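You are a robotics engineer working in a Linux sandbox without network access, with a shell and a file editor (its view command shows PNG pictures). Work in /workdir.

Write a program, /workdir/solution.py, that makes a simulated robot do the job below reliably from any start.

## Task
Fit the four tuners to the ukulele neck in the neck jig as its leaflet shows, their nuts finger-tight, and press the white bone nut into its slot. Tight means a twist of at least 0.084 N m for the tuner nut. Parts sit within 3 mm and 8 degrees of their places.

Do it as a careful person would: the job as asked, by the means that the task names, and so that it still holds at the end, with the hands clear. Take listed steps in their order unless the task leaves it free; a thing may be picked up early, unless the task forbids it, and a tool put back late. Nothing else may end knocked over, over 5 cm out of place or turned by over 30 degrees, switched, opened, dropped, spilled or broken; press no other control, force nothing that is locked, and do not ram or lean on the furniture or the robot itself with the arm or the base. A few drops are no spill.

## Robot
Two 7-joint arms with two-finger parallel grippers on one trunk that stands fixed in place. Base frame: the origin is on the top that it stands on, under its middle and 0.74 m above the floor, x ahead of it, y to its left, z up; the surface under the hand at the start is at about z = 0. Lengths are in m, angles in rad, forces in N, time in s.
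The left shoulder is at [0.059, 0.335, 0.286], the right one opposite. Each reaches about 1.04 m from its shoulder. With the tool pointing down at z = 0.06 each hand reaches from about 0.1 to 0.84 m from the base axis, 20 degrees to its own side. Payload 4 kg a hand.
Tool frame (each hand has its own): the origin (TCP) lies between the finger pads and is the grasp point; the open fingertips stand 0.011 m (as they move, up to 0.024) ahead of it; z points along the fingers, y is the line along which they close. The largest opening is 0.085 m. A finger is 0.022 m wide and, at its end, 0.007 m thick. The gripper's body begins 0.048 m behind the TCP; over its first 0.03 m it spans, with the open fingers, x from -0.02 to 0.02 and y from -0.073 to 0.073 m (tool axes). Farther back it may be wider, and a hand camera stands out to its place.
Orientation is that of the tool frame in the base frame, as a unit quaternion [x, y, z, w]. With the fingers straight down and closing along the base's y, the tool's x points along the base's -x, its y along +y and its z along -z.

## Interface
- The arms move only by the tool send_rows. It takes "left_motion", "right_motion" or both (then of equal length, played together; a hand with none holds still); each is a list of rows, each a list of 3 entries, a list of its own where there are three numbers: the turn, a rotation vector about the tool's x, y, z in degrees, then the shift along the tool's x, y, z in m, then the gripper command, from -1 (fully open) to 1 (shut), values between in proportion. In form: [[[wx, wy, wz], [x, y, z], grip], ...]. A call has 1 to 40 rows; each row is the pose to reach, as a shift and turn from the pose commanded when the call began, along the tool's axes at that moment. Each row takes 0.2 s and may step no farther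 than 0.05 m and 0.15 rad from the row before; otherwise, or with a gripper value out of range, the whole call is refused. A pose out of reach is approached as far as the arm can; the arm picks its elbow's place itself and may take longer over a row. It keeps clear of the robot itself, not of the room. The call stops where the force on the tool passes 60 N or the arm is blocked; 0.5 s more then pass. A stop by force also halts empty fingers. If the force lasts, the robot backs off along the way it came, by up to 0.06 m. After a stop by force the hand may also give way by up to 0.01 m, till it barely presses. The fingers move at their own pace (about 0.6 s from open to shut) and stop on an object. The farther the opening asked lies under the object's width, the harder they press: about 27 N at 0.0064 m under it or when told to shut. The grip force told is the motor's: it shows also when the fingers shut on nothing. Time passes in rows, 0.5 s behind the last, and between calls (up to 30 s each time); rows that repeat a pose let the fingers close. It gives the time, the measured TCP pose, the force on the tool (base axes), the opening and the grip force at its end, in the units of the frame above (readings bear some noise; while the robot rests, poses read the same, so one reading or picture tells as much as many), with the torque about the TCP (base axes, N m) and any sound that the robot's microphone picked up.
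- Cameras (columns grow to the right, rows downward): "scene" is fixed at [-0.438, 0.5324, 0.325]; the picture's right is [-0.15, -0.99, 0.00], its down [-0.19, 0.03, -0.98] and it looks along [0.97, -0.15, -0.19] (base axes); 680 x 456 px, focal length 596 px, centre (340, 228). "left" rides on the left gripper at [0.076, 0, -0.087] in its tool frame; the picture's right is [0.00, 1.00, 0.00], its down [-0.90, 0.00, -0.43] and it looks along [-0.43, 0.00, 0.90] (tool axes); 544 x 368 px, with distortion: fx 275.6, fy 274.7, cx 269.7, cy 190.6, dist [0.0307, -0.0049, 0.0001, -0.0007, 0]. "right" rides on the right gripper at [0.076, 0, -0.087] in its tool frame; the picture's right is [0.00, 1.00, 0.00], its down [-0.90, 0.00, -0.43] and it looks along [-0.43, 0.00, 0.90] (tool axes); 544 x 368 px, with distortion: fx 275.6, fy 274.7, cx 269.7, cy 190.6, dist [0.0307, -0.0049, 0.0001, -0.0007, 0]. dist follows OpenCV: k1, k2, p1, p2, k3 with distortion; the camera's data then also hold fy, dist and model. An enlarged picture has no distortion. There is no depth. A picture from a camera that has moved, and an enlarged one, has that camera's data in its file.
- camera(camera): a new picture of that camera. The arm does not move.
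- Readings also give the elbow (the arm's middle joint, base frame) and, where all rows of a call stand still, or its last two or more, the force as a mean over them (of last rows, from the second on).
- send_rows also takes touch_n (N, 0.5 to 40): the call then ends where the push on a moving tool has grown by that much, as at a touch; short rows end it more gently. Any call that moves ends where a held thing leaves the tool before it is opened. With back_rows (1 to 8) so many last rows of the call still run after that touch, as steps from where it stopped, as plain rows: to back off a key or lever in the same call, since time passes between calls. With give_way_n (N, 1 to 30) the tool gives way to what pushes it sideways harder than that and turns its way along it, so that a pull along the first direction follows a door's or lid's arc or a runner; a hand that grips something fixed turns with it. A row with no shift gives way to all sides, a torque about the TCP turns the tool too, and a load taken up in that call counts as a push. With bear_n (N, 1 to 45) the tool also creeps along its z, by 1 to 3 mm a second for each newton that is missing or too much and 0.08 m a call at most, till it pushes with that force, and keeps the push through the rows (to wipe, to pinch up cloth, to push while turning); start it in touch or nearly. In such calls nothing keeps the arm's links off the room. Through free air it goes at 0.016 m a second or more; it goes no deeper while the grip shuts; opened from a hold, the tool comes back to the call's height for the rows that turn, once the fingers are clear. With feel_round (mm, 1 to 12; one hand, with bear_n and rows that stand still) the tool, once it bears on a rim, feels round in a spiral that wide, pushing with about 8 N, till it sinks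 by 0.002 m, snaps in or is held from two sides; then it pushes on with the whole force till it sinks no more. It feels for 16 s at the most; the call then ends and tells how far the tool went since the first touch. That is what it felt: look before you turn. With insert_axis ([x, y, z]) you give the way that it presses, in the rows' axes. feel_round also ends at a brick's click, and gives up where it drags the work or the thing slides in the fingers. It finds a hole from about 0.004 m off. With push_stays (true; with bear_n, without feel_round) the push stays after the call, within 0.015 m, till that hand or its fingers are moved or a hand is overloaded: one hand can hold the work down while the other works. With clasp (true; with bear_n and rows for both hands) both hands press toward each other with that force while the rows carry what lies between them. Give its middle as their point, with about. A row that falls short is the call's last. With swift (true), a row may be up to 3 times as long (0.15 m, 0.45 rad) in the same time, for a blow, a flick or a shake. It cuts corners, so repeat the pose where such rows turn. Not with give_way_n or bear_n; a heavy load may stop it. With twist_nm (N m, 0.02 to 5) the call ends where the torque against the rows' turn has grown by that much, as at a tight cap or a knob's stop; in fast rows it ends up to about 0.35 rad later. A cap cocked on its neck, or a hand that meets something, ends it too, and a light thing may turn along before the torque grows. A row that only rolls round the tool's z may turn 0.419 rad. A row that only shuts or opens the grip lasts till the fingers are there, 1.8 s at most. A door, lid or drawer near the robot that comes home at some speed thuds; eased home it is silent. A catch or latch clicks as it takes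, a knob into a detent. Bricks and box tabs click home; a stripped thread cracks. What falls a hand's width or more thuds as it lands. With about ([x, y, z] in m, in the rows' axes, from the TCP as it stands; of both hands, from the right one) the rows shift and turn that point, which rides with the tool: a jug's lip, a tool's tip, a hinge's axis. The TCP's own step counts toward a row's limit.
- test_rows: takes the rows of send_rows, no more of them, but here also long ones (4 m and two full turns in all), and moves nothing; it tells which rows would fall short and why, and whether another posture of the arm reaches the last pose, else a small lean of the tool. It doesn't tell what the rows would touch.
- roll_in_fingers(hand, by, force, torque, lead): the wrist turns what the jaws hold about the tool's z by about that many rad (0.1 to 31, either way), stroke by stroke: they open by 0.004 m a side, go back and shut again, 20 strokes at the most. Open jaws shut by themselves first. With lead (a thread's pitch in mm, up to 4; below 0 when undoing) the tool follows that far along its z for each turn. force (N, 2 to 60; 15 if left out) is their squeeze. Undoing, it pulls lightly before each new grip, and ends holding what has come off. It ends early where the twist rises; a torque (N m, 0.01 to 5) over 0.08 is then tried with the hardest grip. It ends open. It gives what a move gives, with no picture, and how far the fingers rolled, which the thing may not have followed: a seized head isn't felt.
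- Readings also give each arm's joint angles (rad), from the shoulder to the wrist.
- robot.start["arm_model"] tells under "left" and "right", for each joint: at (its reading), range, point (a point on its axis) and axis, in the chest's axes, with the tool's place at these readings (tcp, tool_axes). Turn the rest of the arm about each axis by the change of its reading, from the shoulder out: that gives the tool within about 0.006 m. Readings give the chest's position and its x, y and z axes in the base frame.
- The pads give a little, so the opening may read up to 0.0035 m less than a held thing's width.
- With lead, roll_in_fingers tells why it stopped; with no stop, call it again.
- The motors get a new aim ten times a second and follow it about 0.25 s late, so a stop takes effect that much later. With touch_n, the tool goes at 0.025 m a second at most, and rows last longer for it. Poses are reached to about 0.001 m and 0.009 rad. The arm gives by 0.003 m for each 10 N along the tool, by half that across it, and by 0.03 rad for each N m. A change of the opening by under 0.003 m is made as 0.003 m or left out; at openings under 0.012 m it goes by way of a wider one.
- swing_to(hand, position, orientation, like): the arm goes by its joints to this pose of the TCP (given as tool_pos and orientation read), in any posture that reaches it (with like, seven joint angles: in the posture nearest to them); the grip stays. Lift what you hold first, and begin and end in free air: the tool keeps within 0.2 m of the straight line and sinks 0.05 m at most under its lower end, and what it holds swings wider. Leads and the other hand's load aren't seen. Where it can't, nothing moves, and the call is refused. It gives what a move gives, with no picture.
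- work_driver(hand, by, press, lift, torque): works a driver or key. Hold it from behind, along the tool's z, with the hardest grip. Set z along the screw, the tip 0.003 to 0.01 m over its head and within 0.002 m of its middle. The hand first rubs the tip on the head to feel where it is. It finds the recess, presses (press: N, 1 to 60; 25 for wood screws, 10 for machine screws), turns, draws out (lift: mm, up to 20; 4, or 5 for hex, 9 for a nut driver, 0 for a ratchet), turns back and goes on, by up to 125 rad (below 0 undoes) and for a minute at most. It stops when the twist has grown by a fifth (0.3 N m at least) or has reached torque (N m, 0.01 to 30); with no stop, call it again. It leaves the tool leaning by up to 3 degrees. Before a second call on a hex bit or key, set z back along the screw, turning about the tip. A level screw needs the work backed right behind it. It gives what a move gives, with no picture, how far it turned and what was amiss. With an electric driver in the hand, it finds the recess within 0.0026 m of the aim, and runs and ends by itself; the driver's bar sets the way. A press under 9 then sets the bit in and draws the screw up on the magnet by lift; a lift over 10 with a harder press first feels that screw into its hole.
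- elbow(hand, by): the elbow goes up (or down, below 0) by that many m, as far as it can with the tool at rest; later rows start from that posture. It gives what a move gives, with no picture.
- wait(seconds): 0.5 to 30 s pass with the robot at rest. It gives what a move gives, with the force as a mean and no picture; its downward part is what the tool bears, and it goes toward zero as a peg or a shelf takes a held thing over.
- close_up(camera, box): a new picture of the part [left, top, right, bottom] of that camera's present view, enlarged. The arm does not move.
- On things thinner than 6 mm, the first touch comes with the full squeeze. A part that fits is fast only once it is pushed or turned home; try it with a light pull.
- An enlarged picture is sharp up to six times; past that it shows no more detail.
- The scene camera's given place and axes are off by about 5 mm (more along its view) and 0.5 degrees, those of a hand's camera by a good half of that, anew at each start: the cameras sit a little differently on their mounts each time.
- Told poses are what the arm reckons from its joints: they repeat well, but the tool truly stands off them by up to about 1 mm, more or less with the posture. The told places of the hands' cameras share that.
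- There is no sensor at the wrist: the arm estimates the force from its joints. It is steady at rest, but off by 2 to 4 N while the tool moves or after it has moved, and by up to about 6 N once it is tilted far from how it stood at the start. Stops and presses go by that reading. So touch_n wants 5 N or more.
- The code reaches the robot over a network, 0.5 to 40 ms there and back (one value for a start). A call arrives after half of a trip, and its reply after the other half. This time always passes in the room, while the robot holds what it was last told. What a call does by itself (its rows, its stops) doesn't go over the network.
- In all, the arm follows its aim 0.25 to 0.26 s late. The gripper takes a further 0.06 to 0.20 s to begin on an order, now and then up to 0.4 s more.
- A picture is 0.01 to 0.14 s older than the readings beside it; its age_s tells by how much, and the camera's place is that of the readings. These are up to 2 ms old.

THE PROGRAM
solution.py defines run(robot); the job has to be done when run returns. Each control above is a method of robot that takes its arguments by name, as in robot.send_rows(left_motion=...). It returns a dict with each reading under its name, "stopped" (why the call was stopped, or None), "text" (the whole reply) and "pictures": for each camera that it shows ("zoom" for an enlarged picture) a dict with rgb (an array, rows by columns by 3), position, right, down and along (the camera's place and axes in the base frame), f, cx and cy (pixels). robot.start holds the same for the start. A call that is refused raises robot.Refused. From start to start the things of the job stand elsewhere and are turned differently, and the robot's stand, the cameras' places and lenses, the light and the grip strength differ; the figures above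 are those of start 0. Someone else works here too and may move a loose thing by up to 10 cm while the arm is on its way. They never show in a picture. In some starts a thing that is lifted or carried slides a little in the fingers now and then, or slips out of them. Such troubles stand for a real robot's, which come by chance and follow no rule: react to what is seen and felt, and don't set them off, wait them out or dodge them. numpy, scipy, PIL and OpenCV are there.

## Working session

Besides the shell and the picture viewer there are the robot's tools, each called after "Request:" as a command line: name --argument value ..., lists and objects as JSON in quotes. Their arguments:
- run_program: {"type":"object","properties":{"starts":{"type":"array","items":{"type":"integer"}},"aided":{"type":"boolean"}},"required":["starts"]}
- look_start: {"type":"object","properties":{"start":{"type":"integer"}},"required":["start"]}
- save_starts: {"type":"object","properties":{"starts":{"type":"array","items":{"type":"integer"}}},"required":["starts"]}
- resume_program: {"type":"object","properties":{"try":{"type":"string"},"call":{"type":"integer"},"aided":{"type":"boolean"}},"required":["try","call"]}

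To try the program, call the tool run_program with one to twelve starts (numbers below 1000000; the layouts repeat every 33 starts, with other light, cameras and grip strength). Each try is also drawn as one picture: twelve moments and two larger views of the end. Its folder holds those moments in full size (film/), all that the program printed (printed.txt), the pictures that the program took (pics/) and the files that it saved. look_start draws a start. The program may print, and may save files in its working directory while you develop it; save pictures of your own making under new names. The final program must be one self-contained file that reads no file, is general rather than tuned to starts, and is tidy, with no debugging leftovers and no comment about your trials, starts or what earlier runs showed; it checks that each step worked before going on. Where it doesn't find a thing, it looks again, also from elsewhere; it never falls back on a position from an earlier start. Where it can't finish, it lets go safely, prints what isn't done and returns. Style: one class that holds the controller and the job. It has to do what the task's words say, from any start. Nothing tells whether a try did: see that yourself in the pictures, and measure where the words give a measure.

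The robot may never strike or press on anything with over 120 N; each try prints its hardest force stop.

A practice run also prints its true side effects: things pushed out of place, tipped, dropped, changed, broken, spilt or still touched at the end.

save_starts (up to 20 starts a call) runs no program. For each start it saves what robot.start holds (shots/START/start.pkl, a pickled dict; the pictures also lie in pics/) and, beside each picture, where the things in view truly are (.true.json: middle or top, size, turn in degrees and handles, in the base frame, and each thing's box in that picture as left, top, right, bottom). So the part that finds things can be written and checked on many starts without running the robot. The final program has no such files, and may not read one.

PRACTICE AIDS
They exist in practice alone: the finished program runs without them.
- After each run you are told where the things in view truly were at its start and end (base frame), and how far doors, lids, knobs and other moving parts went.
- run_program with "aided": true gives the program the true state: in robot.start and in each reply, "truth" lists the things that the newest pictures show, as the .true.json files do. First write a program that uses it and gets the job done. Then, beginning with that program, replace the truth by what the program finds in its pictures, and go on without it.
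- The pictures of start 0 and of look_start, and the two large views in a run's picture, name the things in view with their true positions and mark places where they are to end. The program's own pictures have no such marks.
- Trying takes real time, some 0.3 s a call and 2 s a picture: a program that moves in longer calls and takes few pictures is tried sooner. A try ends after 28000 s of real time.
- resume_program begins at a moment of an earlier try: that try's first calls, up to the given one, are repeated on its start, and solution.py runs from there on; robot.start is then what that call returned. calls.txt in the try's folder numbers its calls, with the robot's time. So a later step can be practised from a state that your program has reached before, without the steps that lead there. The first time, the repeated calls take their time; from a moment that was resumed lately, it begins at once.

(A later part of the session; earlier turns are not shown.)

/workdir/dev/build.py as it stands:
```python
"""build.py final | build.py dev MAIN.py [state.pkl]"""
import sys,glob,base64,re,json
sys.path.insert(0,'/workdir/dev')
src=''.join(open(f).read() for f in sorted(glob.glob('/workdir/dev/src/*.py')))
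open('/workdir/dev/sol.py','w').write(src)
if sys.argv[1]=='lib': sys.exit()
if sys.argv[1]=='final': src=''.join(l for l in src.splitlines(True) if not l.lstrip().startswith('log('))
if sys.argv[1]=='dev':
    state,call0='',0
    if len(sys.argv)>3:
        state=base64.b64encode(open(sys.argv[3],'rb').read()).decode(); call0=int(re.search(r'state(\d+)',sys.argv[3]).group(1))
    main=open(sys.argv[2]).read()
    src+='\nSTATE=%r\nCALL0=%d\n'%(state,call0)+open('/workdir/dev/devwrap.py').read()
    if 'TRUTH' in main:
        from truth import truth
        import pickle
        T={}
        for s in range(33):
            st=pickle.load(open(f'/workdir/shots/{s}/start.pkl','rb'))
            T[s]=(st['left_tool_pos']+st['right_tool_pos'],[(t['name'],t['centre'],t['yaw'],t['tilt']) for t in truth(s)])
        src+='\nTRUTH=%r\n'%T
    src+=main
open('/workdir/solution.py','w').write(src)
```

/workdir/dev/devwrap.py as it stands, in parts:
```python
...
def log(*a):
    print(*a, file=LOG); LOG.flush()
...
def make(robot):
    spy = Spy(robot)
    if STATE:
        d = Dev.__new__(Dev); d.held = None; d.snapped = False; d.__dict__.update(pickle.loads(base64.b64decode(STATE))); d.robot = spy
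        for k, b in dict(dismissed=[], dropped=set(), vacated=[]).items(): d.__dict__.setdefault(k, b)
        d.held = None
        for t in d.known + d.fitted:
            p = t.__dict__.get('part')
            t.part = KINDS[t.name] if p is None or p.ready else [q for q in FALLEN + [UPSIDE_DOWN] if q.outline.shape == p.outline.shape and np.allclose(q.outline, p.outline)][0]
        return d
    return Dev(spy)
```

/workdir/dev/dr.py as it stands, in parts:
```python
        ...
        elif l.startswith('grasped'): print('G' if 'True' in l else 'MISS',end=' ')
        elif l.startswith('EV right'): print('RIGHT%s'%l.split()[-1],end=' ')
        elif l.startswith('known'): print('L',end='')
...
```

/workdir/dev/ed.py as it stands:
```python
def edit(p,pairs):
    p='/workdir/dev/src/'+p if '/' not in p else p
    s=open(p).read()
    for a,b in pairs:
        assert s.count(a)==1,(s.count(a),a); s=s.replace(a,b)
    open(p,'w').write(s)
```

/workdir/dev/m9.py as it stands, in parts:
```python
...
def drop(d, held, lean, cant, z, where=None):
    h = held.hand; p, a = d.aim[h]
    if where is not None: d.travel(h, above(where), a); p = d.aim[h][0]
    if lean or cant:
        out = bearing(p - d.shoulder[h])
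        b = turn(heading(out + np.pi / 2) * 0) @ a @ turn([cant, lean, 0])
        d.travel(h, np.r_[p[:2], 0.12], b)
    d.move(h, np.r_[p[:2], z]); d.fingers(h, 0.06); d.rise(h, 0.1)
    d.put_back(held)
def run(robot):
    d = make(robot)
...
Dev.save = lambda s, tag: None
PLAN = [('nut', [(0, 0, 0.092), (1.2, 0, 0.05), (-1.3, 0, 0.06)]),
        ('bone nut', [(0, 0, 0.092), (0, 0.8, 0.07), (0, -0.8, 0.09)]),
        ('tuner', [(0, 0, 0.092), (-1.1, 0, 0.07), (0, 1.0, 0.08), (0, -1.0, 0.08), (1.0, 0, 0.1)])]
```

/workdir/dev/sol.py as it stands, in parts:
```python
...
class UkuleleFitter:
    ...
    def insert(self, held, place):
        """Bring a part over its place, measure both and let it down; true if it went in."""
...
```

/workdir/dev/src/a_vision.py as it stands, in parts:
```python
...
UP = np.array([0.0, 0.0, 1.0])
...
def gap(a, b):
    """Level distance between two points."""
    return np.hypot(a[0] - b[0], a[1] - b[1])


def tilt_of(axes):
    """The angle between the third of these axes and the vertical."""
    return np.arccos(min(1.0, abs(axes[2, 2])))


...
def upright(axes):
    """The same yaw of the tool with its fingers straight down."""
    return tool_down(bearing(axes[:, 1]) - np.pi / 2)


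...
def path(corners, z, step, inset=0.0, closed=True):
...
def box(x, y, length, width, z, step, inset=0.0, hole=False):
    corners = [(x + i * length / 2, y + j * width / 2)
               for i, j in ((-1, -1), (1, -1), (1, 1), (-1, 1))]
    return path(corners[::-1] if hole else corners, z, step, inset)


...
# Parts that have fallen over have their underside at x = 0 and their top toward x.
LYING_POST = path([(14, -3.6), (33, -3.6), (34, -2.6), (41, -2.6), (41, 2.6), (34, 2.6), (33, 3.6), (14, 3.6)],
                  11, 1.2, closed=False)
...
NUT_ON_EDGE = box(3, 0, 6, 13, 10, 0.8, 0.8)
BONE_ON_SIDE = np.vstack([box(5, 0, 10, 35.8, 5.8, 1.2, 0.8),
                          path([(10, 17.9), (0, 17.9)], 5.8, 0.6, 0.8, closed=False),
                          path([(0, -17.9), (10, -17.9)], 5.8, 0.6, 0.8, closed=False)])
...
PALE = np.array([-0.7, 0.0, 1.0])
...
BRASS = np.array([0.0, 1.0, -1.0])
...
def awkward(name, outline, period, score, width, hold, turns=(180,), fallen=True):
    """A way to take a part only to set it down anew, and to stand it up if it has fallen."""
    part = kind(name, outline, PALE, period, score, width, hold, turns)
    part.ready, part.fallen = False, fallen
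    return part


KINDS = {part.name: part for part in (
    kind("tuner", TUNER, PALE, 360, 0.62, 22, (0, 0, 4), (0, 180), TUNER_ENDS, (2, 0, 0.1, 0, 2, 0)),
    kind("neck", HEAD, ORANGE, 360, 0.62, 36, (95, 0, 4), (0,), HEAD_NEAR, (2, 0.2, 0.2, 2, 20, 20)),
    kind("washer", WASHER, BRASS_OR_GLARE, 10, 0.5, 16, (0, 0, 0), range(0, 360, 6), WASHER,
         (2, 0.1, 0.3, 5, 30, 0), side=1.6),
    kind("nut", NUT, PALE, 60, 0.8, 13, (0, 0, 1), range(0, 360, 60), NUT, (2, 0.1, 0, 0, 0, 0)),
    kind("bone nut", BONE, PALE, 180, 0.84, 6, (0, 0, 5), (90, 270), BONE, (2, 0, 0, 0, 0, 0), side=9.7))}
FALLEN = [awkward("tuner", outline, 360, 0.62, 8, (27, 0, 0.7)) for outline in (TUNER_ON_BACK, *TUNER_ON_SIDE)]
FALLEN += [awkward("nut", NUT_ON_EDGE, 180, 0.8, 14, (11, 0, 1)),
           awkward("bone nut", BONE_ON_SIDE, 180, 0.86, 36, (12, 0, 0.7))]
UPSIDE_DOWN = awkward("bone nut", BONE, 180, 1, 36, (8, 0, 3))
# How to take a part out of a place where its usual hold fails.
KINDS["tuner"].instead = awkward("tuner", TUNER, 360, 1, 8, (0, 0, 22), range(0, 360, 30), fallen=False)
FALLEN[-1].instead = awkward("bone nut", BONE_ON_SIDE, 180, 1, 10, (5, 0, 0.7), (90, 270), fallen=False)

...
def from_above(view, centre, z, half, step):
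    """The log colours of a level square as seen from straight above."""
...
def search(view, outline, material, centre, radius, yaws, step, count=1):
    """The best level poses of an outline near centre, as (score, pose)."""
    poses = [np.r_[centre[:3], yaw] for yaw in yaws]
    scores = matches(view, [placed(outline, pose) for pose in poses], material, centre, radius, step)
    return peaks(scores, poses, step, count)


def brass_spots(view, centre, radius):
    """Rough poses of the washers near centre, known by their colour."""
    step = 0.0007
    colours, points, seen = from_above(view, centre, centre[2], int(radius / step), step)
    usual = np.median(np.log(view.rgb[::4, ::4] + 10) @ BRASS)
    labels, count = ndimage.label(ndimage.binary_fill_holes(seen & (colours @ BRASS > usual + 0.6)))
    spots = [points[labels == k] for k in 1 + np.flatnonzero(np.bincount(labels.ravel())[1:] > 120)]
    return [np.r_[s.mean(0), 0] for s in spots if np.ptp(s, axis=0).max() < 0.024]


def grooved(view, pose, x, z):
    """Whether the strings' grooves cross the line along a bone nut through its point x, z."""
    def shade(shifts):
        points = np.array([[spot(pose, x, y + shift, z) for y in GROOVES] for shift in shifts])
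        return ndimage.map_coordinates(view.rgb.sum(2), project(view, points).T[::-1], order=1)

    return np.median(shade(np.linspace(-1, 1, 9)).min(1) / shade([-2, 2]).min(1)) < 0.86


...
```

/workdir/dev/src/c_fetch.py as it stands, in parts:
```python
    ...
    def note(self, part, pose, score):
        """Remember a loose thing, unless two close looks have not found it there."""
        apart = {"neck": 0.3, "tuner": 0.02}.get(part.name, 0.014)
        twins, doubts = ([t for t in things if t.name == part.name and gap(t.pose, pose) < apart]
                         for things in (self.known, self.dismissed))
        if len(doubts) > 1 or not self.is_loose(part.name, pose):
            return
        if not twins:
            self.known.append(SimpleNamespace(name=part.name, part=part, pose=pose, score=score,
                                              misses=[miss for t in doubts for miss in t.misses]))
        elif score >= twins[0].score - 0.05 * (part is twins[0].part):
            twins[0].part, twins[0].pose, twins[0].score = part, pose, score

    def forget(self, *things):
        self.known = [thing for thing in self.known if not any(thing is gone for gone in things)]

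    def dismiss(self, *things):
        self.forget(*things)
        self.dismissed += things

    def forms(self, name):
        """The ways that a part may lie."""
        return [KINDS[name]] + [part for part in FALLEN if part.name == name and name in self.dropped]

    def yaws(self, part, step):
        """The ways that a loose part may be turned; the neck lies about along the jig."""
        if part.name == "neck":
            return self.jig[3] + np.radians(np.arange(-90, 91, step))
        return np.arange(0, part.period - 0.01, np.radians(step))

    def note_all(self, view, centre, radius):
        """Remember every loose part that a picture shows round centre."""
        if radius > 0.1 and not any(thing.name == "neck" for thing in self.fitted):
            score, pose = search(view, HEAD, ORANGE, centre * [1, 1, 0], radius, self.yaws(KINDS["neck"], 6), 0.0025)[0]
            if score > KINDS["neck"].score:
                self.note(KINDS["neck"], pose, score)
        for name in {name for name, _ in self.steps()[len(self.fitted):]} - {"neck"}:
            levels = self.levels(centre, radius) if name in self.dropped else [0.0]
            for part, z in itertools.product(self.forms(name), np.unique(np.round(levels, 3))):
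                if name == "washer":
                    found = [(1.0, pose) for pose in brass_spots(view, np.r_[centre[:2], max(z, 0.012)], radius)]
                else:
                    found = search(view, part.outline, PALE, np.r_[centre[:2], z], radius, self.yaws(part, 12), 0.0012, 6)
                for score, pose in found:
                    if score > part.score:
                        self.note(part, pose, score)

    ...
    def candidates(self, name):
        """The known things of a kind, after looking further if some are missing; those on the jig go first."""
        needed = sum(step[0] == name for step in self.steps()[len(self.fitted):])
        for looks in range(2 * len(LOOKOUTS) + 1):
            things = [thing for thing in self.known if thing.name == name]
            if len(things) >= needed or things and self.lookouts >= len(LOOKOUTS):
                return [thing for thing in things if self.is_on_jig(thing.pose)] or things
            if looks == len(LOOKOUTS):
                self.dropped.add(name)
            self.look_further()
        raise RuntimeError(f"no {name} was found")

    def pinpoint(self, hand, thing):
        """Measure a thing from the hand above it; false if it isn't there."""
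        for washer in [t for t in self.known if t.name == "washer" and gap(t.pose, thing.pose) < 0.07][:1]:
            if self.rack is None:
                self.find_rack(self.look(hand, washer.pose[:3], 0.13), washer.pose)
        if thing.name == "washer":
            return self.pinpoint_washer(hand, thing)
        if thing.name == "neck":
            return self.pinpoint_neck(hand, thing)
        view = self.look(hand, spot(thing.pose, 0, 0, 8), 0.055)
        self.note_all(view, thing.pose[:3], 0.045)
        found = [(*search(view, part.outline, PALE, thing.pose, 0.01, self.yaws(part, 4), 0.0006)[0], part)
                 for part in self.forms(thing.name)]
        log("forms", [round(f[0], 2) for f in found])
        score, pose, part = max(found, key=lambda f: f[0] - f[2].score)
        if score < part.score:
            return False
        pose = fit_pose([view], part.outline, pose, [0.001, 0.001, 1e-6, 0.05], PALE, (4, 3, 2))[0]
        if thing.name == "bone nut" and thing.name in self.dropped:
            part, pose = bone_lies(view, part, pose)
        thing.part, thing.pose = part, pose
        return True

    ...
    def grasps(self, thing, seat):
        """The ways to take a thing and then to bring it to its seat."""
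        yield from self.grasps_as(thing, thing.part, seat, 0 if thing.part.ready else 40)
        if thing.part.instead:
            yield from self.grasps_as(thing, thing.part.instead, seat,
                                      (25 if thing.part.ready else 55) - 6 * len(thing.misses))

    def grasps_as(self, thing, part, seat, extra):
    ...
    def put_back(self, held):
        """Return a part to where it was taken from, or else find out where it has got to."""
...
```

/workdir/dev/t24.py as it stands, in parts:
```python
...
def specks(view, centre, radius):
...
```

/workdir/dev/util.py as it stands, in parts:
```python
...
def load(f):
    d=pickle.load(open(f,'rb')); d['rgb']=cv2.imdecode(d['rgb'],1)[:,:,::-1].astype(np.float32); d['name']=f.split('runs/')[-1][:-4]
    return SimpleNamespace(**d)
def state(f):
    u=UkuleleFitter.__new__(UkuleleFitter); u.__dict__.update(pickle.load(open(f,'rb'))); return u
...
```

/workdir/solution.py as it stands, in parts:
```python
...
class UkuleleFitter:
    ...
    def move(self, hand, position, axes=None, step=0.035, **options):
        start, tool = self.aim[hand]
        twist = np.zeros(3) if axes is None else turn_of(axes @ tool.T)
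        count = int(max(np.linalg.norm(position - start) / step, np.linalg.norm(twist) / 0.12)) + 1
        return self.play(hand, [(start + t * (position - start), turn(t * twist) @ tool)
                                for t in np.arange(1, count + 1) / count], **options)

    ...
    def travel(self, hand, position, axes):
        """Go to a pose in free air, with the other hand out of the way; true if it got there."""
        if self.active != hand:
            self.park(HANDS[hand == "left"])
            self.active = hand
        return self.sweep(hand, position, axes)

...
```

View /workdir/dev/m.png

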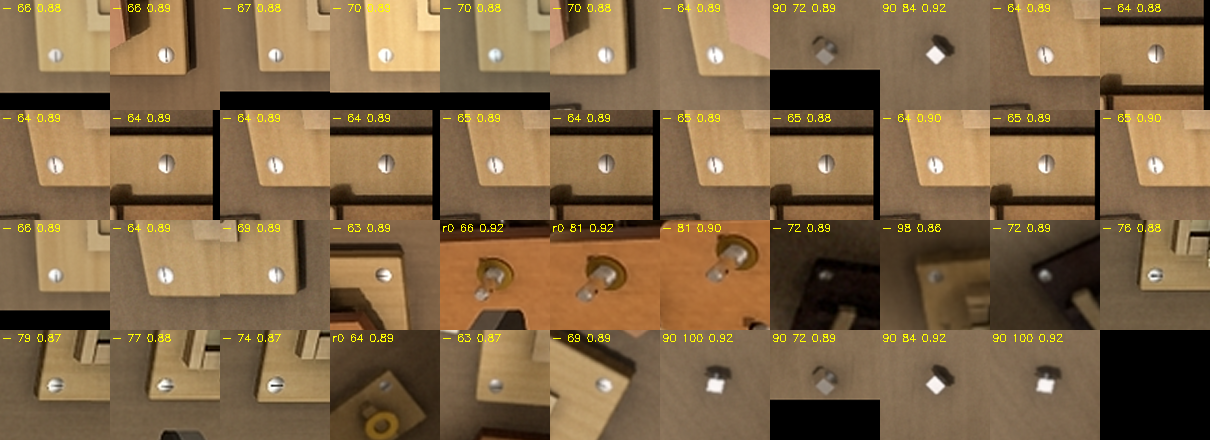

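```bash
cd /workdir/dev; cat > /tmp/e2.py <<'EOF'
import sys; sys.path.insert(0,'/workdir/dev')
from ed import edit
p='/workdir/dev/src/a_vision.py'; s=open(p).read()
a=s.index('LYING_POST = '); b=s.index('BONE_ON_SIDE = ')
s=s[:a]+'''TUNER_LYING = np.vstack([box(5, 0, 10, 20, 20.7, 1, 1),
                         path([(14, -3.6), (33, -3.6), (34, -2.6), (41, -2.6),
                               (41, 2.6), (34, 2.6), (33, 3.6), (14, 3.6)], 11, 1.2, closed=False)])
NUT_ON_EDGE = box(3, 0, 6, 7.4, 13, 0.6, 0.7)
'''+s[b:]
a=s.index('FALLEN = '); b=s.index('UPSIDE_DOWN = ')
s=s[:a]+'''FALLEN = {part.name: part for part in (
    awkward("tuner", TUNER_LYING, 360, 0.7, 8, (27, 0, 0.7)),
    awkward("nut", NUT_ON_EDGE, 180, 0.8, 14, (11, 0, 1)),
    awkward("bone nut", BONE_ON_SIDE, 180, 0.87, 36, (12, 0, 0.7)))}
'''+s[b:]
s=s.replace('FALLEN[-1].instead','FALLEN["bone nut"].instead')
a=s.index('def brass_spots('); b=s.index('def grooved(')
s=s[:a]+'''def specks(view, centre, radius, material, contrast, most):
    """Rough poses of the things near centre that stand out by their colour and are at most so wide."""
    step = 0.0007
    colours, points, seen = from_above(view, centre, centre[2], int(radius / step), step)
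    usual = np.median(np.log(view.rgb[::4, ::4] + 10) @ material)
    labels, _ = ndimage.label(ndimage.binary_fill_holes(seen & (colours @ material > usual + contrast)))
    spots = [points[labels == k] for k in 1 + np.flatnonzero(np.bincount(labels.ravel())[1:] > 100)]
    return [np.r_[s.mean(0), 0] for s in spots if np.ptp(s, axis=0).max() < most]


def brass_spots(view, centre, radius):
    return specks(view, np.r_[centre[:2], max(centre[2], 0.012)], radius, BRASS, 0.6, 0.024)


def sightings(view, part, centre, radius, yaws):
    """Where a picture may show a part that lies at the level of centre, as (score, pose)."""
    if part.name == "washer":
        return [(1.0, pose) for pose in brass_spots(view, centre, radius)]
    if part is FALLEN["nut"]:
        # Only its small top flat shows, which on wood can't be told from a screw's head.
        found = specks(view, centre + 0.012 * UP, radius, PALE, 0.25, 0.013) if centre[2] < 0.001 else []
        return [(part.score + 0.01, pose * [1, 1, 0, 1]) for pose in found]
    return search(view, part.outline, PALE, centre, radius, yaws, 0.0012, 6)


'''+s[b:]
s=s.replace('''def brass_spots(view, centre, radius):
    return specks(view, np.r_[centre[:2], max(centre[2], 0.012)], radius, BRASS, 0.6, 0.024)
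''','''def brass_spots(view, centre, radius):
    return specks(view, centre, radius, BRASS, 0.6, 0.024)
''').replace("for pose in brass_spots(view, centre, radius)]","for pose in brass_spots(view, np.r_[centre[:2], max(centre[2], 0.012)], radius)]")
open(p,'w').write(s)
edit('c_fetch.py',[
('''                if name == "washer":
                    found = [(1.0, pose) for pose in brass_spots(view, np.r_[centre[:2], max(z, 0.012)], radius)]
                else:
                    found = search(view, part.outline, PALE, np.r_[centre[:2], z], radius, self.yaws(part, 12), 0.0012, 6)
                for score, pose in found:
''','''                for score, pose in sightings(view, part, np.r_[centre[:2], z], radius, self.yaws(part, 12)):
'''),
('''[part for part in FALLEN if part.name == name and name in self.dropped]''','''[FALLEN[name] for name in self.dropped & FALLEN.keys() & {name}]'''),
('''        apart = {"neck": 0.3, "tuner": 0.02}.get(part.name, 0.014)
        twins, doubts = ([t for t in things if t.name == part.name and gap(t.pose, pose) < apart]
                         for things in (self.known, self.dismissed))
''','''        apart = {"neck": 0.3, "tuner": 0.02}.get(part.name, 0.014)
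        twins, doubts = ([t for t in things if t.name == part.name
                          and gap(t.pose, pose) < apart * (1 if t.part is part or apart < 0.02 else 1.8)]
                         for things in (self.known, self.dismissed))
'''),
('''        found = [(*search(view, part.outline, PALE, thing.pose, 0.01, self.yaws(part, 4), 0.0006)[0], part)
                 for part in self.forms(thing.name)]
''','''        found = [(*search(view, part.outline, PALE, thing.pose, 0.01 if part is thing.part else 0.016,
                          self.yaws(part, 4), 0.0006)[0], part) for part in self.forms(thing.name)]
'''),
('''        yield from self.grasps_as(thing, thing.part, seat, 0 if thing.part.ready else 40)
        if thing.part.instead:
            yield from self.grasps_as(thing, thing.part.instead, seat,
                                      (25 if thing.part.ready else 55) - 6 * len(thing.misses))
''','''        cost = 0 if thing.part.ready else 60 - 50 * thing.score
        yield from self.grasps_as(thing, thing.part, seat, cost)
        if thing.part.instead:
            yield from self.grasps_as(thing, thing.part.instead, seat, cost + 25 - 7 * len(thing.misses))
'''),
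('''                    self.dropped.add(name)
                    continue
                self.forget(thing)''','''                    self.dropped.add(name)
                    if len(thing.misses) > (16 if thing.part.ready else 4):
                        self.dismiss(thing)
                    continue
                self.forget(thing)'''),
])
EOF
python3 /tmp/e2.py; grep -n "def forms" -A4 src/c_fetch.py
sed -i 's/for q in FALLEN + \[UPSIDE_DOWN\]/for q in [*FALLEN.values(), UPSIDE_DOWN]/' devwrap.py
cat > t26.py <<'EOF'
from util import *
# what note_all makes of the look_round pictures when everything may have fallen
import collections
N={'ukulele tuner':'tuner','tuner nut':'nut','white bone nut':'bone nut'}
for run in ('024_start53','024_start64','026_start40','026_start53'):
  st=sorted(glob.glob(f'/workdir/runs/{run}/state*.pkl')) or sorted(glob.glob(f'/workdir/runs/024_start53/state*.pkl') if '53' in run else glob.glob('/workdir/runs/024_start40/state*.pkl'))
  if not st: continue
  for f in sorted(glob.glob(f'/workdir/runs/{run}/v*_look_round.pkl'))[::2]:
    v=load(f); u=state(st[0]); u.known=[t for t in u.known if t.name=='neck']; u.dismissed=[]; u.dropped={'tuner','nut','bone nut'}
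    for t in u.known: t.part=KINDS['neck']
    t0=time.time(); u.note_all(v,v.tcp*[1,1,0],0.15); out=[]
    for t in u.known:
        if t.name in('neck','washer'): continue
        m=[x for x in v.truth if N.get(x['name'])==t.name and gap(x['centre'],t.pose)<0.03]
        if not m or not t.part.ready or 30<m[0]['tilt']<150: out.append('%s%s %.2f %s'%(t.name,'' if t.part.ready else '*',t.score,m[0]['tilt'] if m else 'FALSE'))
    print(v.name,'%.1fs'%(time.time()-t0),len(u.known),out)
EOF
python3 t26.py
```

```text
37:    def forms(self, name):
38-        """The ways that a part may lie."""
39-        return [KINDS[name]] + [FALLEN[name] for name in self.dropped & FALLEN.keys() & {name}]
40-
41-    def yaws(self, part, step):
024_start53/v0078_look_round 5.1s 3 []
024_start64/v0075_look_round 2.9s 4 []
026_start40/v0050_look_round 2.9s 6 []
026_start40/v0096_look_round 3.3s 6 []
026_start40/v0161_look_round 2.0s 8 []
026_start40/v0254_look_round 4.1s 3 ['tuner* 0.77 90']
026_start40/v0310_look_round 1.5s 3 []
026_start40/v0382_look_round 2.8s 4 ['tuner* 0.75 90']
026_start53/v0043_look_round 3.9s 10 ['nut* 0.81 0', 'bone nut* 0.88 FALSE']
026_start53/v0073_look_round 4.0s 9 ['bone nut* 0.88 FALSE']
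026_start53/v0112_look_round 4.0s 8 ['nut* 0.81 FALSE', 'bone nut* 0.95 90']
026_start53/v0257_look_round 1.6s 5 []
026_start53/v0300_look_round 1.5s 5 ['tuner* 0.83 90']
026_start53/v0310_look_round 1.6s 4 ['nut* 0.81 FALSE', 'tuner* 0.83 90']
026_start53/v0326_look_round 3.9s 1 []
026_start53/v0349_look_round 4.0s 4 ['nut* 0.81 FALSE']
026_start53/v0387_look_round 4.2s 4 ['nut* 0.81 FALSE', 'nut* 0.81 180']
```

```bash
cd /workdir/dev; python3 - <<'EOF'
from ed import edit
edit('c_fetch.py',[('''[KINDS[name]] + [FALLEN[name] for name in self.dropped & FALLEN.keys() & {name}]''','''[KINDS[name], FALLEN[name]] if name in self.dropped and name in FALLEN else [KINDS[name]]''')])
edit('a_vision.py',[('NUT_ON_EDGE, 180, 0.8,','NUT_ON_EDGE, 180, 0.84,')])
edit('/workdir/dev/m9.py',[('''    d.put_back(held)
def run''','''    if tilt_of(d.aim[h][1]) > 0.3: d.move(h, d.aim[h][0], upright(d.aim[h][1]))
    d.put_back(held)
def run'''),
('''        d.travel(h, np.r_[p[:2], 0.12], b)''','''        d.move(h, np.r_[p[:2], 0.12], b)'''),
('''('nut', [(0, 0, 0.092), (1.2, 0, 0.05), (-1.3, 0, 0.06)]),
        ('bone nut', [(0, 0, 0.092), (0, 0.8, 0.07), (0, -0.8, 0.09)]),
        ('tuner', [(0, 0, 0.092), (-1.1, 0, 0.07), (0, 1.0, 0.08), (0, -1.0, 0.08), (1.0, 0, 0.1)])]''',
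'''('tuner', [(0, 0, 0.1), (1.1, 0, 0.07), (0, 1.0, 0.08), (0, -1.0, 0.08)]),
        ('nut', [(1.25, 0, 0.023)]),
        ('bone nut', [(0, 0, 0.092), (0, 0.8, 0.07), (0, -0.8, 0.09)])]'''),
])
EOF
python3 build.py dev m9.py; python3 -m py_compile ../solution.py
```

```text
(no output)
```

Request:
run_program --starts '[35,40,49,53]' --aided true

```text
start 35: the program ran to its end; ended at 626 s after 309 calls; force stops 0; side effects: none; picture: runs/027_start35/film.png
truly, at the start (base frame, m): ukulele neck middle [0.454, 0.264, 0.011], turned -87.0 degrees; ukulele tuner middle [0.208, -0.263, 0.021], turned 69.0 degrees; brass tuner washer middle [0.397, -0.042, 0.015], turned -94.0 degrees; ukulele tuner middle [0.481, -0.086, 0.021], turned -142.0 degrees; brass tuner washer middle [0.395, -0.08, 0.015], turned -88.0 degrees; brass tuner washer middle [0.4, -0.12, 0.015], turned -90.0 degrees; ukulele tuner middle [0.26, -0.063, 0.021], turned 131.0 degrees; brass tuner washer middle [0.4, -0.16, 0.015], turned -90.0 degrees; tuner nut middle [0.462, -0.186, 0.003], turned 97.0 degrees; tuner nut middle [0.46, -0.002, 0.003], turned 113.0 degrees; tuner nut middle [0.337, -0.242, 0.003], turned 61.0 degrees; white bone nut middle [0.378, -0.197, 0.005], turned 151.0 degrees; tuner leaflet middle [0.624, 0.089, 0.133], turned -90.0 degrees; maple spacer middle [0.362, -0.35, 0.016], turned -90.0 degrees; bar magnet middle [0.32, -0.35, 0.016], turned -90.0 degrees; cream slug coil middle [0.425, -0.39, 0.006], turned -90.0 degrees
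truly, at the end (base frame, m): ukulele neck middle [0.454, 0.264, 0.011], turned -87.0 degrees; ukulele tuner middle [0.208, -0.263, 0.021], turned 69.0 degrees; ukulele tuner middle [0.481, -0.086, 0.021], turned -142.0 degrees; brass tuner washer middle [0.395, -0.08, 0.015], turned -88.0 degrees; brass tuner washer middle [0.4, -0.12, 0.015], turned -90.0 degrees; ukulele tuner middle [0.263, -0.057, 0.021], turned -152.0 degrees; brass tuner washer middle [0.4, -0.16, 0.015], turned -90.0 degrees; tuner nut middle [0.462, -0.186, 0.003], turned 97.0 degrees; tuner nut middle [0.46, -0.002, 0.003], turned 113.0 degrees; tuner nut middle [0.331, -0.26, 0.003], turned -120.0 degrees; white bone nut middle [0.3, -0.205, 0.005], turned 120.0 degrees; bar magnet middle [0.32, -0.35, 0.016], turned -90.0 degrees; maple spacer middle [0.278, -0.35, 0.016], turned -90.0 degrees; maple spacer middle [0.362, -0.35, 0.016], turned -90.0 degrees; cream slug coil middle [0.425, -0.39, 0.006], turned -90.0 degrees; pickup base plate middle [0.341, -0.513, 0.024], turned -90.0 degrees

start 40: the program ran to its end; ended at 542 s after 277 calls; force stops 0; side effects: none; picture: runs/027_start40/film.png
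truly, at the start (base frame, m): ukulele neck middle [0.421, 0.172, 0.011], turned -91.0 degrees; ukulele tuner middle [0.153, 0.069, 0.021], turned -121.0 degrees; brass tuner washer middle [0.35, -0.09, 0.015], turned -90.0 degrees; ukulele tuner middle [0.081, -0.121, 0.021], turned -167.0 degrees; brass tuner washer middle [0.356, -0.127, 0.015], turned -76.0 degrees; ukulele tuner middle [0.482, -0.224, 0.021], turned -150.0 degrees; brass tuner washer middle [0.35, -0.17, 0.015], turned -90.0 degrees; brass tuner washer middle [0.35, -0.21, 0.015], turned -90.0 degrees; tuner nut middle [0.41, -0.141, 0.003], turned -126.0 degrees; tuner nut middle [0.191, -0.157, 0.003], turned -123.0 degrees; tuner nut middle [0.181, -0.254, 0.003], turned 162.0 degrees; tuner nut middle [0.283, -0.062, 0.003], turned 163.0 degrees; white bone nut middle [0.27, -0.246, 0.005], turned 27.0 degrees; tuner leaflet middle [0.581, 0.083, 0.133], turned -91.0 degrees; cream slug coil middle [0.375, -0.44, 0.006], turned -90.0 degrees; pickup leaflet middle [0.579, -0.55, 0.133], turned -90.0 degrees
truly, at the end (base frame, m): ukulele neck middle [0.421, 0.172, 0.011], turned -91.0 degrees; ukulele tuner middle [0.153, 0.069, 0.021], turned -121.0 degrees; brass tuner washer middle [0.35, -0.09, 0.015], turned -90.0 degrees; ukulele tuner middle [0.104, -0.141, 0.021], turned -142.0 degrees; brass tuner washer middle [0.356, -0.127, 0.015], turned -76.0 degrees; ukulele tuner middle [0.482, -0.224, 0.021], turned -150.0 degrees; brass tuner washer middle [0.35, -0.17, 0.015], turned -90.0 degrees; ukulele tuner middle [0.071, -0.152, 0.021], turned -5.0 degrees; brass tuner washer middle [0.35, -0.21, 0.015], turned -90.0 degrees; tuner nut middle [0.41, -0.141, 0.003], turned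 -126.0 degrees; tuner nut middle [0.218, -0.156, 0.007], turned 67.0 degrees; tuner nut middle [0.235, -0.242, 0.003], turned 150.0 degrees; white bone nut middle [0.241, -0.206, 0.005], turned -61.0 degrees; maple spacer middle [0.228, -0.4, 0.016], turned -90.0 degrees; bar magnet middle [0.27, -0.4, 0.016], turned -90.0 degrees; maple spacer middle [0.312, -0.4, 0.016], turned -90.0 degrees

start 49: the program ran to its end; ended at 910 s after 460 calls; force stops 0; side effects: none; picture: runs/027_start49/film.png
truly, at the start (base frame, m): ukulele neck middle [0.461, 0.124, 0.011], turned -93.0 degrees; brass tuner washer middle [0.4, -0.14, 0.015], turned -90.0 degrees; ukulele tuner middle [0.183, 0.052, 0.021], turned 49.0 degrees; brass tuner washer middle [0.4, -0.18, 0.015], turned -90.0 degrees; ukulele tuner middle [0.301, -0.296, 0.021], turned -147.0 degrees; brass tuner washer middle [0.407, -0.219, 0.015], turned -90.0 degrees; ukulele tuner middle [0.241, -0.213, 0.021], turned -165.0 degrees; brass tuner washer middle [0.395, -0.269, 0.011], turned -84.0 degrees; tuner nut middle [0.494, -0.326, 0.003], turned -123.0 degrees; white bone nut middle [0.449, -0.137, 0.005], turned 54.0 degrees; tuner leaflet middle [0.623, 0.061, 0.133], turned -90.0 degrees; pickup leaflet middle [0.629, -0.6, 0.133], turned -90.0 degrees; cream slug coil middle [0.425, -0.49, 0.006], turned -90.0 degrees; maple spacer middle [0.362, -0.45, 0.016], turned -90.0 degrees; open nickel cover middle [0.431, -0.6, 0.009], turned -90.0 degrees; bar magnet middle [0.32, -0.45, 0.016], turned -90.0 degrees
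truly, at the end (base frame, m): ukulele neck middle [0.461, 0.124, 0.011], turned -93.0 degrees; ukulele tuner middle [0.318, -0.111, 0.021], turned 23.0 degrees; brass tuner washer middle [0.4, -0.14, 0.015], turned -90.0 degrees; ukulele tuner middle [0.142, 0.194, 0.022], turned -159.0 degrees; brass tuner washer middle [0.4, -0.18, 0.015], turned -90.0 degrees; ukulele tuner middle [0.301, -0.296, 0.021], turned -147.0 degrees; brass tuner washer middle [0.407, -0.219, 0.015], turned -90.0 degrees; ukulele tuner middle [0.241, -0.213, 0.021], turned -165.0 degrees; brass tuner washer middle [0.395, -0.269, 0.011], turned -84.0 degrees; tuner nut middle [0.494, -0.326, 0.003], turned -123.0 degrees; white bone nut middle [0.169, 0.073, 0.005], turned 150.0 degrees; tuner leaflet middle [0.623, 0.061, 0.133], turned -90.0 degrees

start 53: the program ran to its end; ended at 652 s after 315 calls; force stops 0; side effects: none; picture: runs/027_start53/film.png
truly, at the start (base frame, m): ukulele neck middle [0.774, 0.43, 0.011], turned -135.0 degrees; ukulele tuner middle [0.302, 0.454, 0.021], turned 169.0 degrees; brass tuner washer middle [0.573, 0.29, 0.015], turned -135.0 degrees; ukulele tuner middle [0.409, 0.554, 0.021], turned 169.0 degrees; brass tuner washer middle [0.545, 0.262, 0.015], turned -135.0 degrees; ukulele tuner middle [0.613, 0.243, 0.021], turned 83.0 degrees; brass tuner washer middle [0.516, 0.233, 0.015], turned -135.0 degrees; ukulele tuner middle [0.427, 0.3, 0.021], turned -179.0 degrees; brass tuner washer middle [0.475, 0.199, 0.007], turned -131.0 degrees; tuner nut middle [0.462, 0.342, 0.003], turned 3.0 degrees; tuner nut middle [0.543, 0.191, 0.003], turned -79.0 degrees; tuner nut middle [0.487, 0.608, 0.003],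 turned -78.0 degrees; tuner nut middle [0.346, 0.288, 0.003], turned -37.0 degrees; white bone nut middle [0.554, 0.362, 0.005], turned -131.0 degrees; maple spacer middle [0.327, 0.098, 0.016], turned -135.0 degrees; cream slug coil middle [0.343, 0.025, 0.006], turned -135.0 degrees
truly, at the end (base frame, m): ukulele neck middle [0.774, 0.43, 0.011], turned -135.0 degrees; ukulele tuner middle [0.302, 0.454, 0.021], turned 169.0 degrees; brass tuner washer middle [0.573, 0.29, 0.015], turned -135.0 degrees; ukulele tuner middle [0.409, 0.554, 0.021], turned 169.0 degrees; brass tuner washer middle [0.545, 0.262, 0.015], turned -135.0 degrees; ukulele tuner middle [0.613, 0.243, 0.021], turned 83.0 degrees; brass tuner washer middle [0.516, 0.233, 0.015], turned -135.0 degrees; ukulele tuner middle [0.435, 0.295, 0.021], turned 64.0 degrees; brass tuner washer middle [0.475, 0.199, 0.007], turned -131.0 degrees; tuner nut middle [0.483, 0.33, 0.003], turned 1.0 degrees; tuner nut middle [0.543, 0.191, 0.003], turned -79.0 degrees; tuner nut middle [0.487, 0.608, 0.003], turned -78.0 degrees; tuner nut middle [0.346, 0.288, 0.003], turned -37.0 degrees; white bone nut middle [0.504, 0.367, 0.005], turned 150.0 degrees; maple spacer middle [0.267, 0.157, 0.016], turned -135.0 degrees; bar magnet middle [0.297, 0.127, 0.016], turned -135.0 degrees
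```

```bash
cd /workdir; sed -i "s/elif l.startswith('EV right'): print('RIGHT%s'%l.split()\[-1\],end=' ')/elif l.startswith('EV right'): print('RIGHT(%s %s'%(l.split()[-1],'f' if 'True' in l else 'move'),end=' ')/" dev/dr.py; python3 dev/dr.py runs/027_start*; grep -l Traceback runs/027*/log.txt
```

```text
===== runs/027_start35
LLLP#37 [.78] ->ok G 
drop tuner 0 0 R#46 t0 [0.26,-0.063,0.021] P#49 t0 [.77,.42] ->ok G 
drop tuner 1.1 0 R#61 P#64 t90 [.58,.89] ->okTrue G RIGHT(1) f P#77 t0 [.86,.48] ->ok P#80 t0 [.75,.46] ->ok G 
drop tuner 0 1.0 R#92 t90 [0.271,-0.075,0.011] P#95 t90 [.46,.87] ->okTrue G RIGHT(0) f P#108 t0 [.86,.47] ->ok P#111 t0 [.88,.49] ->ok G 
drop tuner 0 -1.0 R#123 P#126 t90 [.53,.89] ->okTrue G RIGHT(0) f P#139 t0 [.84,.47] ->ok P#142 t0 [.89,.52] ->ok G P#154 [.95] ->ok G 
drop nut 1.25 0 R#166 P#169 t90 [.22,.96] ->okTrue P#172 t90 [.37,.95] ->okTrue G RIGHT(0) f P#186 t0 [.98,.58] ->ok P#189 t0 [.98,.61] ->ok G P#201 P#202 [.97] ->ok G 
drop bone nut 0 0 R#212 t90 [0.383,-0.206,0.003] P#215 t90 P#216 t90 [.66,.97] ->okTrue G RIGHT(0) f P#230 t0 P#231 t0 [.97,.48] ->ok G 
drop bone nut 0 0.8 short#236 R#243 P#246 t90 [.69,.97] ->okTrue G RIGHT(0) f P#260 t0 [.97,.54] ->ok G 
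drop bone nut 0 -0.8 R#272 LLLLP#287 t90 [.72,.97] ->okTrue G RIGHT(1) f P#300 t0 [.97,.55] ->ok G 
===== runs/027_start40
LLLP#37 [.89] ->ok G 
drop tuner 0 0 R#46 t0 [0.082,-0.121,0.021] P#49 t0 [.89,.6] ->ok G 
drop tuner 1.1 0 short#54 R#61 ref ref ref ref ref ref P#71 t0 [.78,.4] ->ok G 
drop tuner 0 1.0 R#83 t0 [0.093,-0.196,0.021] P#86 t0 [.78,.41] ->ok G 
drop tuner 0 -1.0 R#98 t90 [0.084,-0.183,0.011] P#101 t90 [.46,.85] ->okTrue G RIGHT(5) f P#114 t0 [.85,.45] ->ok P#117 t0 [.45,.9] ->okTrue P#120 t90 [.51,.79] ->okTrue G RIGHT(22) f P#134 t0 [.84,.54] ->ok P#137 t0 [.88,.46] ->ok G P#149 [.99] ->ok P#152 [.99] ->ok G 
drop nut 1.25 0 short#161 short#162 R#165 P#169 t0 [.99,.61] ->ok MISS P#177 [.12,.25] ->NO R#179 P#182 t0 [.98,.6] ->ok G P#194 [.94] ->ok G 
drop bone nut 0 0 R#204 t0 [0.27,-0.246,0.005] P#207 t0 [.92,.44] ->ok G 
drop bone nut 0 0.8 short#212 short#213 R#218 P#221 t90 P#222 t90 [.67,.96] ->okTrue P#225 t90 [.67,.96] ->okTrue G RIGHT(23) f P#239 t0 [.98,.54] ->ok G 
drop bone nut 0 -0.8 R#251 P#254 t90 [.78,.96] ->okTrue G RIGHT(17) f P#268 t0 [.96,.51] ->ok G 
===== runs/027_start49
LLLP#37 [.81] ->ok G 
drop tuner 0 0 R#46 t0 [0.184,0.053,0.021] P#49 t0 [.84,.47] ->ok G 
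drop tuner 1.1 0 short#54 R#61 P#64 t0 [.77,.5] ->ok MISS P#70 t0 [.81,.53] ->ok G RIGHT(0) move P#82 t0 [.81,.47] ->ok P#85 t0 [.9,.65] ->ok G 
drop tuner 0 1.0 short#90 R#97 P#100 t90 [.47,.8] ->okTrue G RIGHT(0) f P#113 t0 [.82,.6] ->ok G 
drop tuner 0 -1.0 R#125 LP#132 t90 [.56,.8] ->okTrue MISS P#140 t90 [.53,.82] ->okTrue MISS P#148 t90 [.49,.79] ->okTrue MISS P#156 t90 [.51,.83] ->okTrue MISS P#164 t90 [.51,.82] ->okTrue MISS LP#175 [.44,.41] ->NO R#177 LP#183 [.22,.3] ->NO R#185 P#188 t0 [.87,.45] ->ok G P#201 [.97] ->ok G 
drop nut 1.25 0 R#213 P#218 t90 [.35,.97] ->okTrue P#221 t90 [.3,.97] ->okTrue G RIGHT(0) f short#227 P#236 t90 [.32,.97] ->okTrue G RIGHT(0) f short#242 P#251 t90 [.36,.97] ->okTrue G RIGHT(0) f short#257 P#266 t90 [.33,.96] ->okTrue G RIGHT(0) f short#272 P#281 t90 [.31,.97] ->okTrue G RIGHT(0) f short#287 P#296 t90 [.35,.97] ->okTrue G RIGHT(0) f short#302 P#311 t90 [.32,.96] ->okTrue G RIGHT(0) f short#317 P#326 t90 [.24,.94] ->okTrue G RIGHT(0) f short#332 P#341 t90 [.34,.97] ->okTrue MISS LP#353 t0 [.98,.58] ->ok G P#365 P#366 [.96] ->ok G 
drop bone nut 0 0 R#376 t0 [0.449,-0.137,0.005] P#379 t0 [.96,.55] ->ok G 
drop bone nut 0 0.8 R#391 P#397 t90 [.67,.97] ->okTrue G RIGHT(3) move P#409 t90 [.72,.97] ->okTrue G RIGHT(0) f P#422 t0 [.97,.53] ->ok G 
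drop bone nut 0 -0.8 R#434 P#437 t90 [.67,.97] ->okTrue G RIGHT(0) f P#451 t0 [.96,.54] ->ok G 
===== runs/027_start53
LLLP#33 [.79] ->ok G 
drop tuner 0 0 R#42 t0 [0.428,0.312,0.021] P#45 t0 [.79,.49] ->ok lost#49 MISS P#53 t0 [.91,.53] ->ok G 
drop tuner 1.1 0 R#65 P#68 t0 [.93,.52] ->ok G 
drop tuner 0 1.0 R#80 t0 [0.449,0.276,0.021] P#83 t0 [.91,.52] ->ok G 
drop tuner 0 -1.0 R#95 P#98 t90 [.47,.9] ->okTrue G RIGHT(0) f P#111 t0 [.85,.44] ->ok P#114 t0 [.77,.42] ->ok G P#126 [.98] ->ok G 
drop nut 1.25 0 short#131 R#138 P#141 t0 [.98,.52] ->ok G P#153 [.97] ->ok G 
drop bone nut 0 0 R#163 t0 [0.554,0.362,0.005] P#166 t0 [.96,.56] ->ok G 
drop bone nut 0 0.8 R#178 P#181 t90 P#182 t90 [.74,.96] ->okTrue G RIGHT(22) f P#195 t90 [.67,.96] ->okTrue P#198 t90 [.68,.96] ->okTrue G RIGHT(22) f P#212 t0 [.94,.44] ->ok G 
drop bone nut 0 -0.8 R#224 P#227 t90 [.69,.96] ->okTrue P#230 t90 [.67,.96] ->okTrue MISS P#236 t90 [.67,.96] ->okTrue MISS P#242 t90 [.71,.94] ->okTrue G RIGHT(20) move P#254 t90 [.67,.97] ->okTrue P#257 t90 [.67,.96] ->okTrue G RIGHT(19) f lost#264 R#270 P#273 t180 [.96,.46] ->okTrue P#276 t180 [.96,.92] ->okTrue G RIGHT(18) f P#290 t90 [.7,.96] ->okTrue P#293 t90 [.67,.96] ->okTrue G RIGHT(10) f P#306 t0 [.94,.47] ->ok G 
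```

```bash
cd /workdir/runs; f(){ sed -n "/^#$2 /,/^#$3 /p" $1/log.txt | cut -c1-$4; }; echo A; f 027_start49 226 229 400; echo B; f 027_start49 132 139 260; echo C; f 027_start40 61 71 230;  echo D; f 027_start40 106 120 200
```

```text
A
#226 t434.0 swing l n0  p[-0.0173, -0.1696, 0.0914] F[2.2, -0.1, -0.7] T w0.0149 f43 q[1.72, 0.7, -0.01, 1.6, 0.01, 0.85, -1.73] 
#227 t439.3 send_ l n11  p[-0.0171, -0.1689, 0.0926] F[2.9, -0.9, -2.1] T w0.0149 f43 q[1.81, 1.3, -0.85, 1.19, 1.36, 2.02, -2.75] left hand out of reach, approached as far as the arm can: row 10 (row 10: the arm would meet the robot's body; short by 0.0 m and 0.105 rad)
#228 t441.6 send_ l n9  p[-0.0172, -0.1687, 0.0924] F[2.7, -1.9, -0.7] T w0.0149 f43 q[1.13, 1.03, -1.16, 1.57, 1.0, 1.22, -2.49] 
PUT BACK nut
#229 t445.7 swing l n0  p[0.0106, -0.1617, 0.0926] F[1.5, -1.0, -0.5] T w0.0149 f43 q[1.68, 0.67, 0.02, 1.64, -0.02, 0.83, -2.41] 
B
#132 picture v0132_pinpoint
forms [0.56, 0.8]
pinpoint tuner True [0.138  0.1709 0.     1.6755] [0.1356 0.1741 0.     1.7784] True
grasp right tuner [0.1334 0.1952 0.0278] z axis [-0.1387  0.2226 -0.965 ] offset [-27.2591   0.      21.7871]
#133 t268.6 send_ r n2  p[0.1339, 0.1955, 0.0878] F[1.2, 1.0, -1.3] T w0.0176 f0 q[1.22, 0.67, -0.16, 1.73, -0.17, 0.56, 0.6] 
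#134 t272.1 send_ r n15 {'touch_n': 7.0} p[0.1328, 0.1952, 0.0274] F[0.3, 0.9, -0.1] T[-0.02, 0.1, 0.13] w0.0176 f0 q[1.21, 0.79, -0.18, 1.77, -0.17, 0.42, 0.62] 
#135 t273.2 send_ r n1  p[0.133, 0.1951, 0.0273] F[0.5, 0.8, -0.7] T w0.0132 f41 q[1.21, 0.79, -0.18, 1.77, -0.17, 0.42, 0.62] 
#136 t274.4 send_ r n1  p[0.133, 0.1951, 0.0273] F[0.3, 1.0, -0.7] T w0.0159 f0 q[1.21, 0.79, -0.18, 1.77, -0.17, 0.42, 0.62] 
#137 t275.4 send_ r n2  p[0.1333, 0.1946, 0.0922] F[0.5, 1.5, -2.4] T w0.0159 f0 q[1.21, 0.66, -0.17, 1.73, -0.16, 0.57, 0.58] 
grasped False
#138 t276.8 send_ r n1  p[0.1333, 0.1949, 0.0922] F[0.7, 1.7, -2.3] T w0.0708 f0 q[1.21, 0.66, -0.17, 1.73, -0.16, 0.57, 0.58] 
#139 t278.3 swing r n0  p[0.1333, 0.1949, 0.092] F[0.9, 2.1, -0.6] T w0.0708 f0 q[1.3, 0.65, -0.03, 1.74, -0.31, 0.59, 0.71] 
C
#61 picture v0061_look_round
LOOKED ROUND ne:0.97(0.420,0.048,0) nu:0.95(0.191,-0.157,0) nu:0.96(0.283,-0.062,0) tu:0.89(0.095,-0.184,0) nu:0.96(0.410,-0.140,0) wa:1.00(0.351,-0.210,12) wa:1.00(0.351,-0.171,12) wa:1.00(0.356,-0.128,12) wa:1.00(0.350,-0.090,12
#62 t130.9 send_ l n1  p[0.0799, -0.1087, 0.1704] F[0.7, 2.4, -1.5] T w0.0704 f0 q[0.93, 0.65, -0.94, 1.72, -2.56, -1.08, 2.41] 
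#63 swing_to REFUSED it found no way there; nothing moved
#64 swing_to REFUSED it found no way there; nothing moved
#65 swing_to REFUSED it found no way there; nothing moved
#66 swing_to REFUSED it found no way there; nothing moved
#67 swing_to REFUSED it found no way there; nothing moved
#68 swing_to REFUSED it found no way there; nothing moved
#69 t140.4 swing l n0  p[0.0927, -0.1243, 0.0923] F[1.1, 2.3, 1.1] T w0.0704 f0 q[1.52, 0.62, -0.06, 1.77, 0.18, 0.77, 2.92] 
#70 t141.7 swing l n0  p[0.0926, -0.1836, 0.0916] F[2.2, 1.9, 0.9] T w0.0704 f0 q[1.52, 0.72, -0.06, 1.55, 0.16, 0.89, 2.94] 
   truth {'name': 'ukulele tuner', 'centre': [0.096, -0.198, 0.021], 'yaw': -178.0, 'tilt': 0, 'foot_top_z': [0.0, 0.042]} rel tcp [-14.7427  -4.5062  70.4672]
#71 picture v0071_pinpoint
D
#106 t210.3 swing l n0  p[0.0971, -0.1368, 0.092] F[-0.1, 1.3, 0.4] T w0.0071 f34 q[1.5, 0.63, 0.01, 1.74, -0.01, 0.78, -2.0] 
#107 t214.6 send_ l n11  p[0.0968, -0.1372, 0.0924] F[1.6, 1.7, -0.4] T w0.0071 f34 q[1.79, 1.33, -0.31, 0.94, 0.93, 2.03, -2.7] 
#108 t218.1 send_ l n15 {'touch_n': 14.0} p[0.0969, -0.1368, 0.0341] F[2.8, 3.7, 4.3] T[-0.6, 0.12, 0.11] w0.0071 f34 q[1.8, 1.44, -0.28, 0.88, 0.92, 1.98, -2.72] 
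#109 t219.5 send_ l n1  p[0.0969, -0.1368, 0.034] F[3.0, 2.8, 0.1] T w0.0160 f0 q[1.8, 1.44, -0.28, 0.88, 0.92, 1.98, -2.72] 
#110 t220.4 send_ l n2  p[0.0972, -0.1365, 0.0908] F[2.0, -0.6, -1.9] T w0.0160 f0 q[1.78, 1.33, -0.33, 0.95, 0.94, 2.03, -2.7] 
#111 t223.3 send_ l n11  p[0.097, -0.1368, 0.0904] F[-1.2, -0.9, -1.3] T w0.0160 f0 q[1.13, 0.71, -0.55, 1.72, 0.47, 0.84, -2.42] 
#112 t224.6 send_ l n1  p[0.0969, -0.1368, 0.0904] F[-1.3, -0.8, -1.3] T w0.0704 f0 q[1.13, 0.71, -0.55, 1.72, 0.47, 0.84, -2.42] 
#113 t226.9 swing l n0  p[0.1096, -0.1294, 0.0924] F[-0.3, 0.5, -0.8] T w0.0704 f0 q[1.47, 0.62, 0.01, 1.76, -0.02, 0.77, -1.97] 
   truth {'name': 'ukulele tuner', 'centre': [0.108, -0.144, 0.021], 'yaw': -148.0, 'tilt': 0, 'foot_top_z': [0.0, 0.042]} rel tcp [-8.5422 12.0495 71.3829]
#114 picture v0114_pinpoint
forms [0.85, 0.45]
pinpoint tuner True [ 0.1098 -0.1295 -0.     -2.618 ] [ 0.1025 -0.1337 -0.      5.2424] 
#115 t228.4 send_ l n1  p[0.1097, -0.1293, 0.0921] F[-0.3, 0.6, -0.8] T w0.0704 f0 q[1.47, 0.62, 0.01, 1.76, -0.01, 0.77, -1.97] 
#116 t233.6 swing l n0  p[0.1023, -0.1341, 0.0922] F[-0.7, 0.1, -2.4] T w0.0704 f0 q[1.48, 0.63, -0.0, 1.74, 0.0, 0.77, -0.44] 
   truth {'name': 'ukulele tuner', 'centre': [0.108, -0.144, 0.021], 'yaw': -148.0, 'tilt': 0, 'foot_top_z': [0.0, 0.042]} rel tcp [11.4235  0.0644 71.2   ]
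#117 picture v0117_pinpoint
forms [0.45, 0.9]
pinpoint tuner True [ 0.1025 -0.1337 -0.      5.2424] [ 0.0792 -0.161  -0.      4.4309] True
#118 t235.0 send_ l n1  p[0.1023, -0.1338, 0.092] F[-0.6, 0.1, -2.3] T w0.0704 f0 q[1.48, 0.63, -0.0, 1.74, 0.0, 0.77, -0.44] 
#119 t237.9 swing l n0  p[0.0709, -0.1804, 0.0915] F[0.3, 0.1, 1.0] T w0.0704 f0 q[1.53, 0.59, -0.04, 1.88, 0.09, 0.41, 0.21] 
   truth {'name': 'ukulele tuner', 'centre': [0.084, -0.183, 0.011], 'yaw': 106.0, 'tilt': 90, 'foot_top_z': [0.0, 0.022]} rel tcp [-21.1979  -5.8551  78.5811]
#120 picture v0120_pinpoint
```

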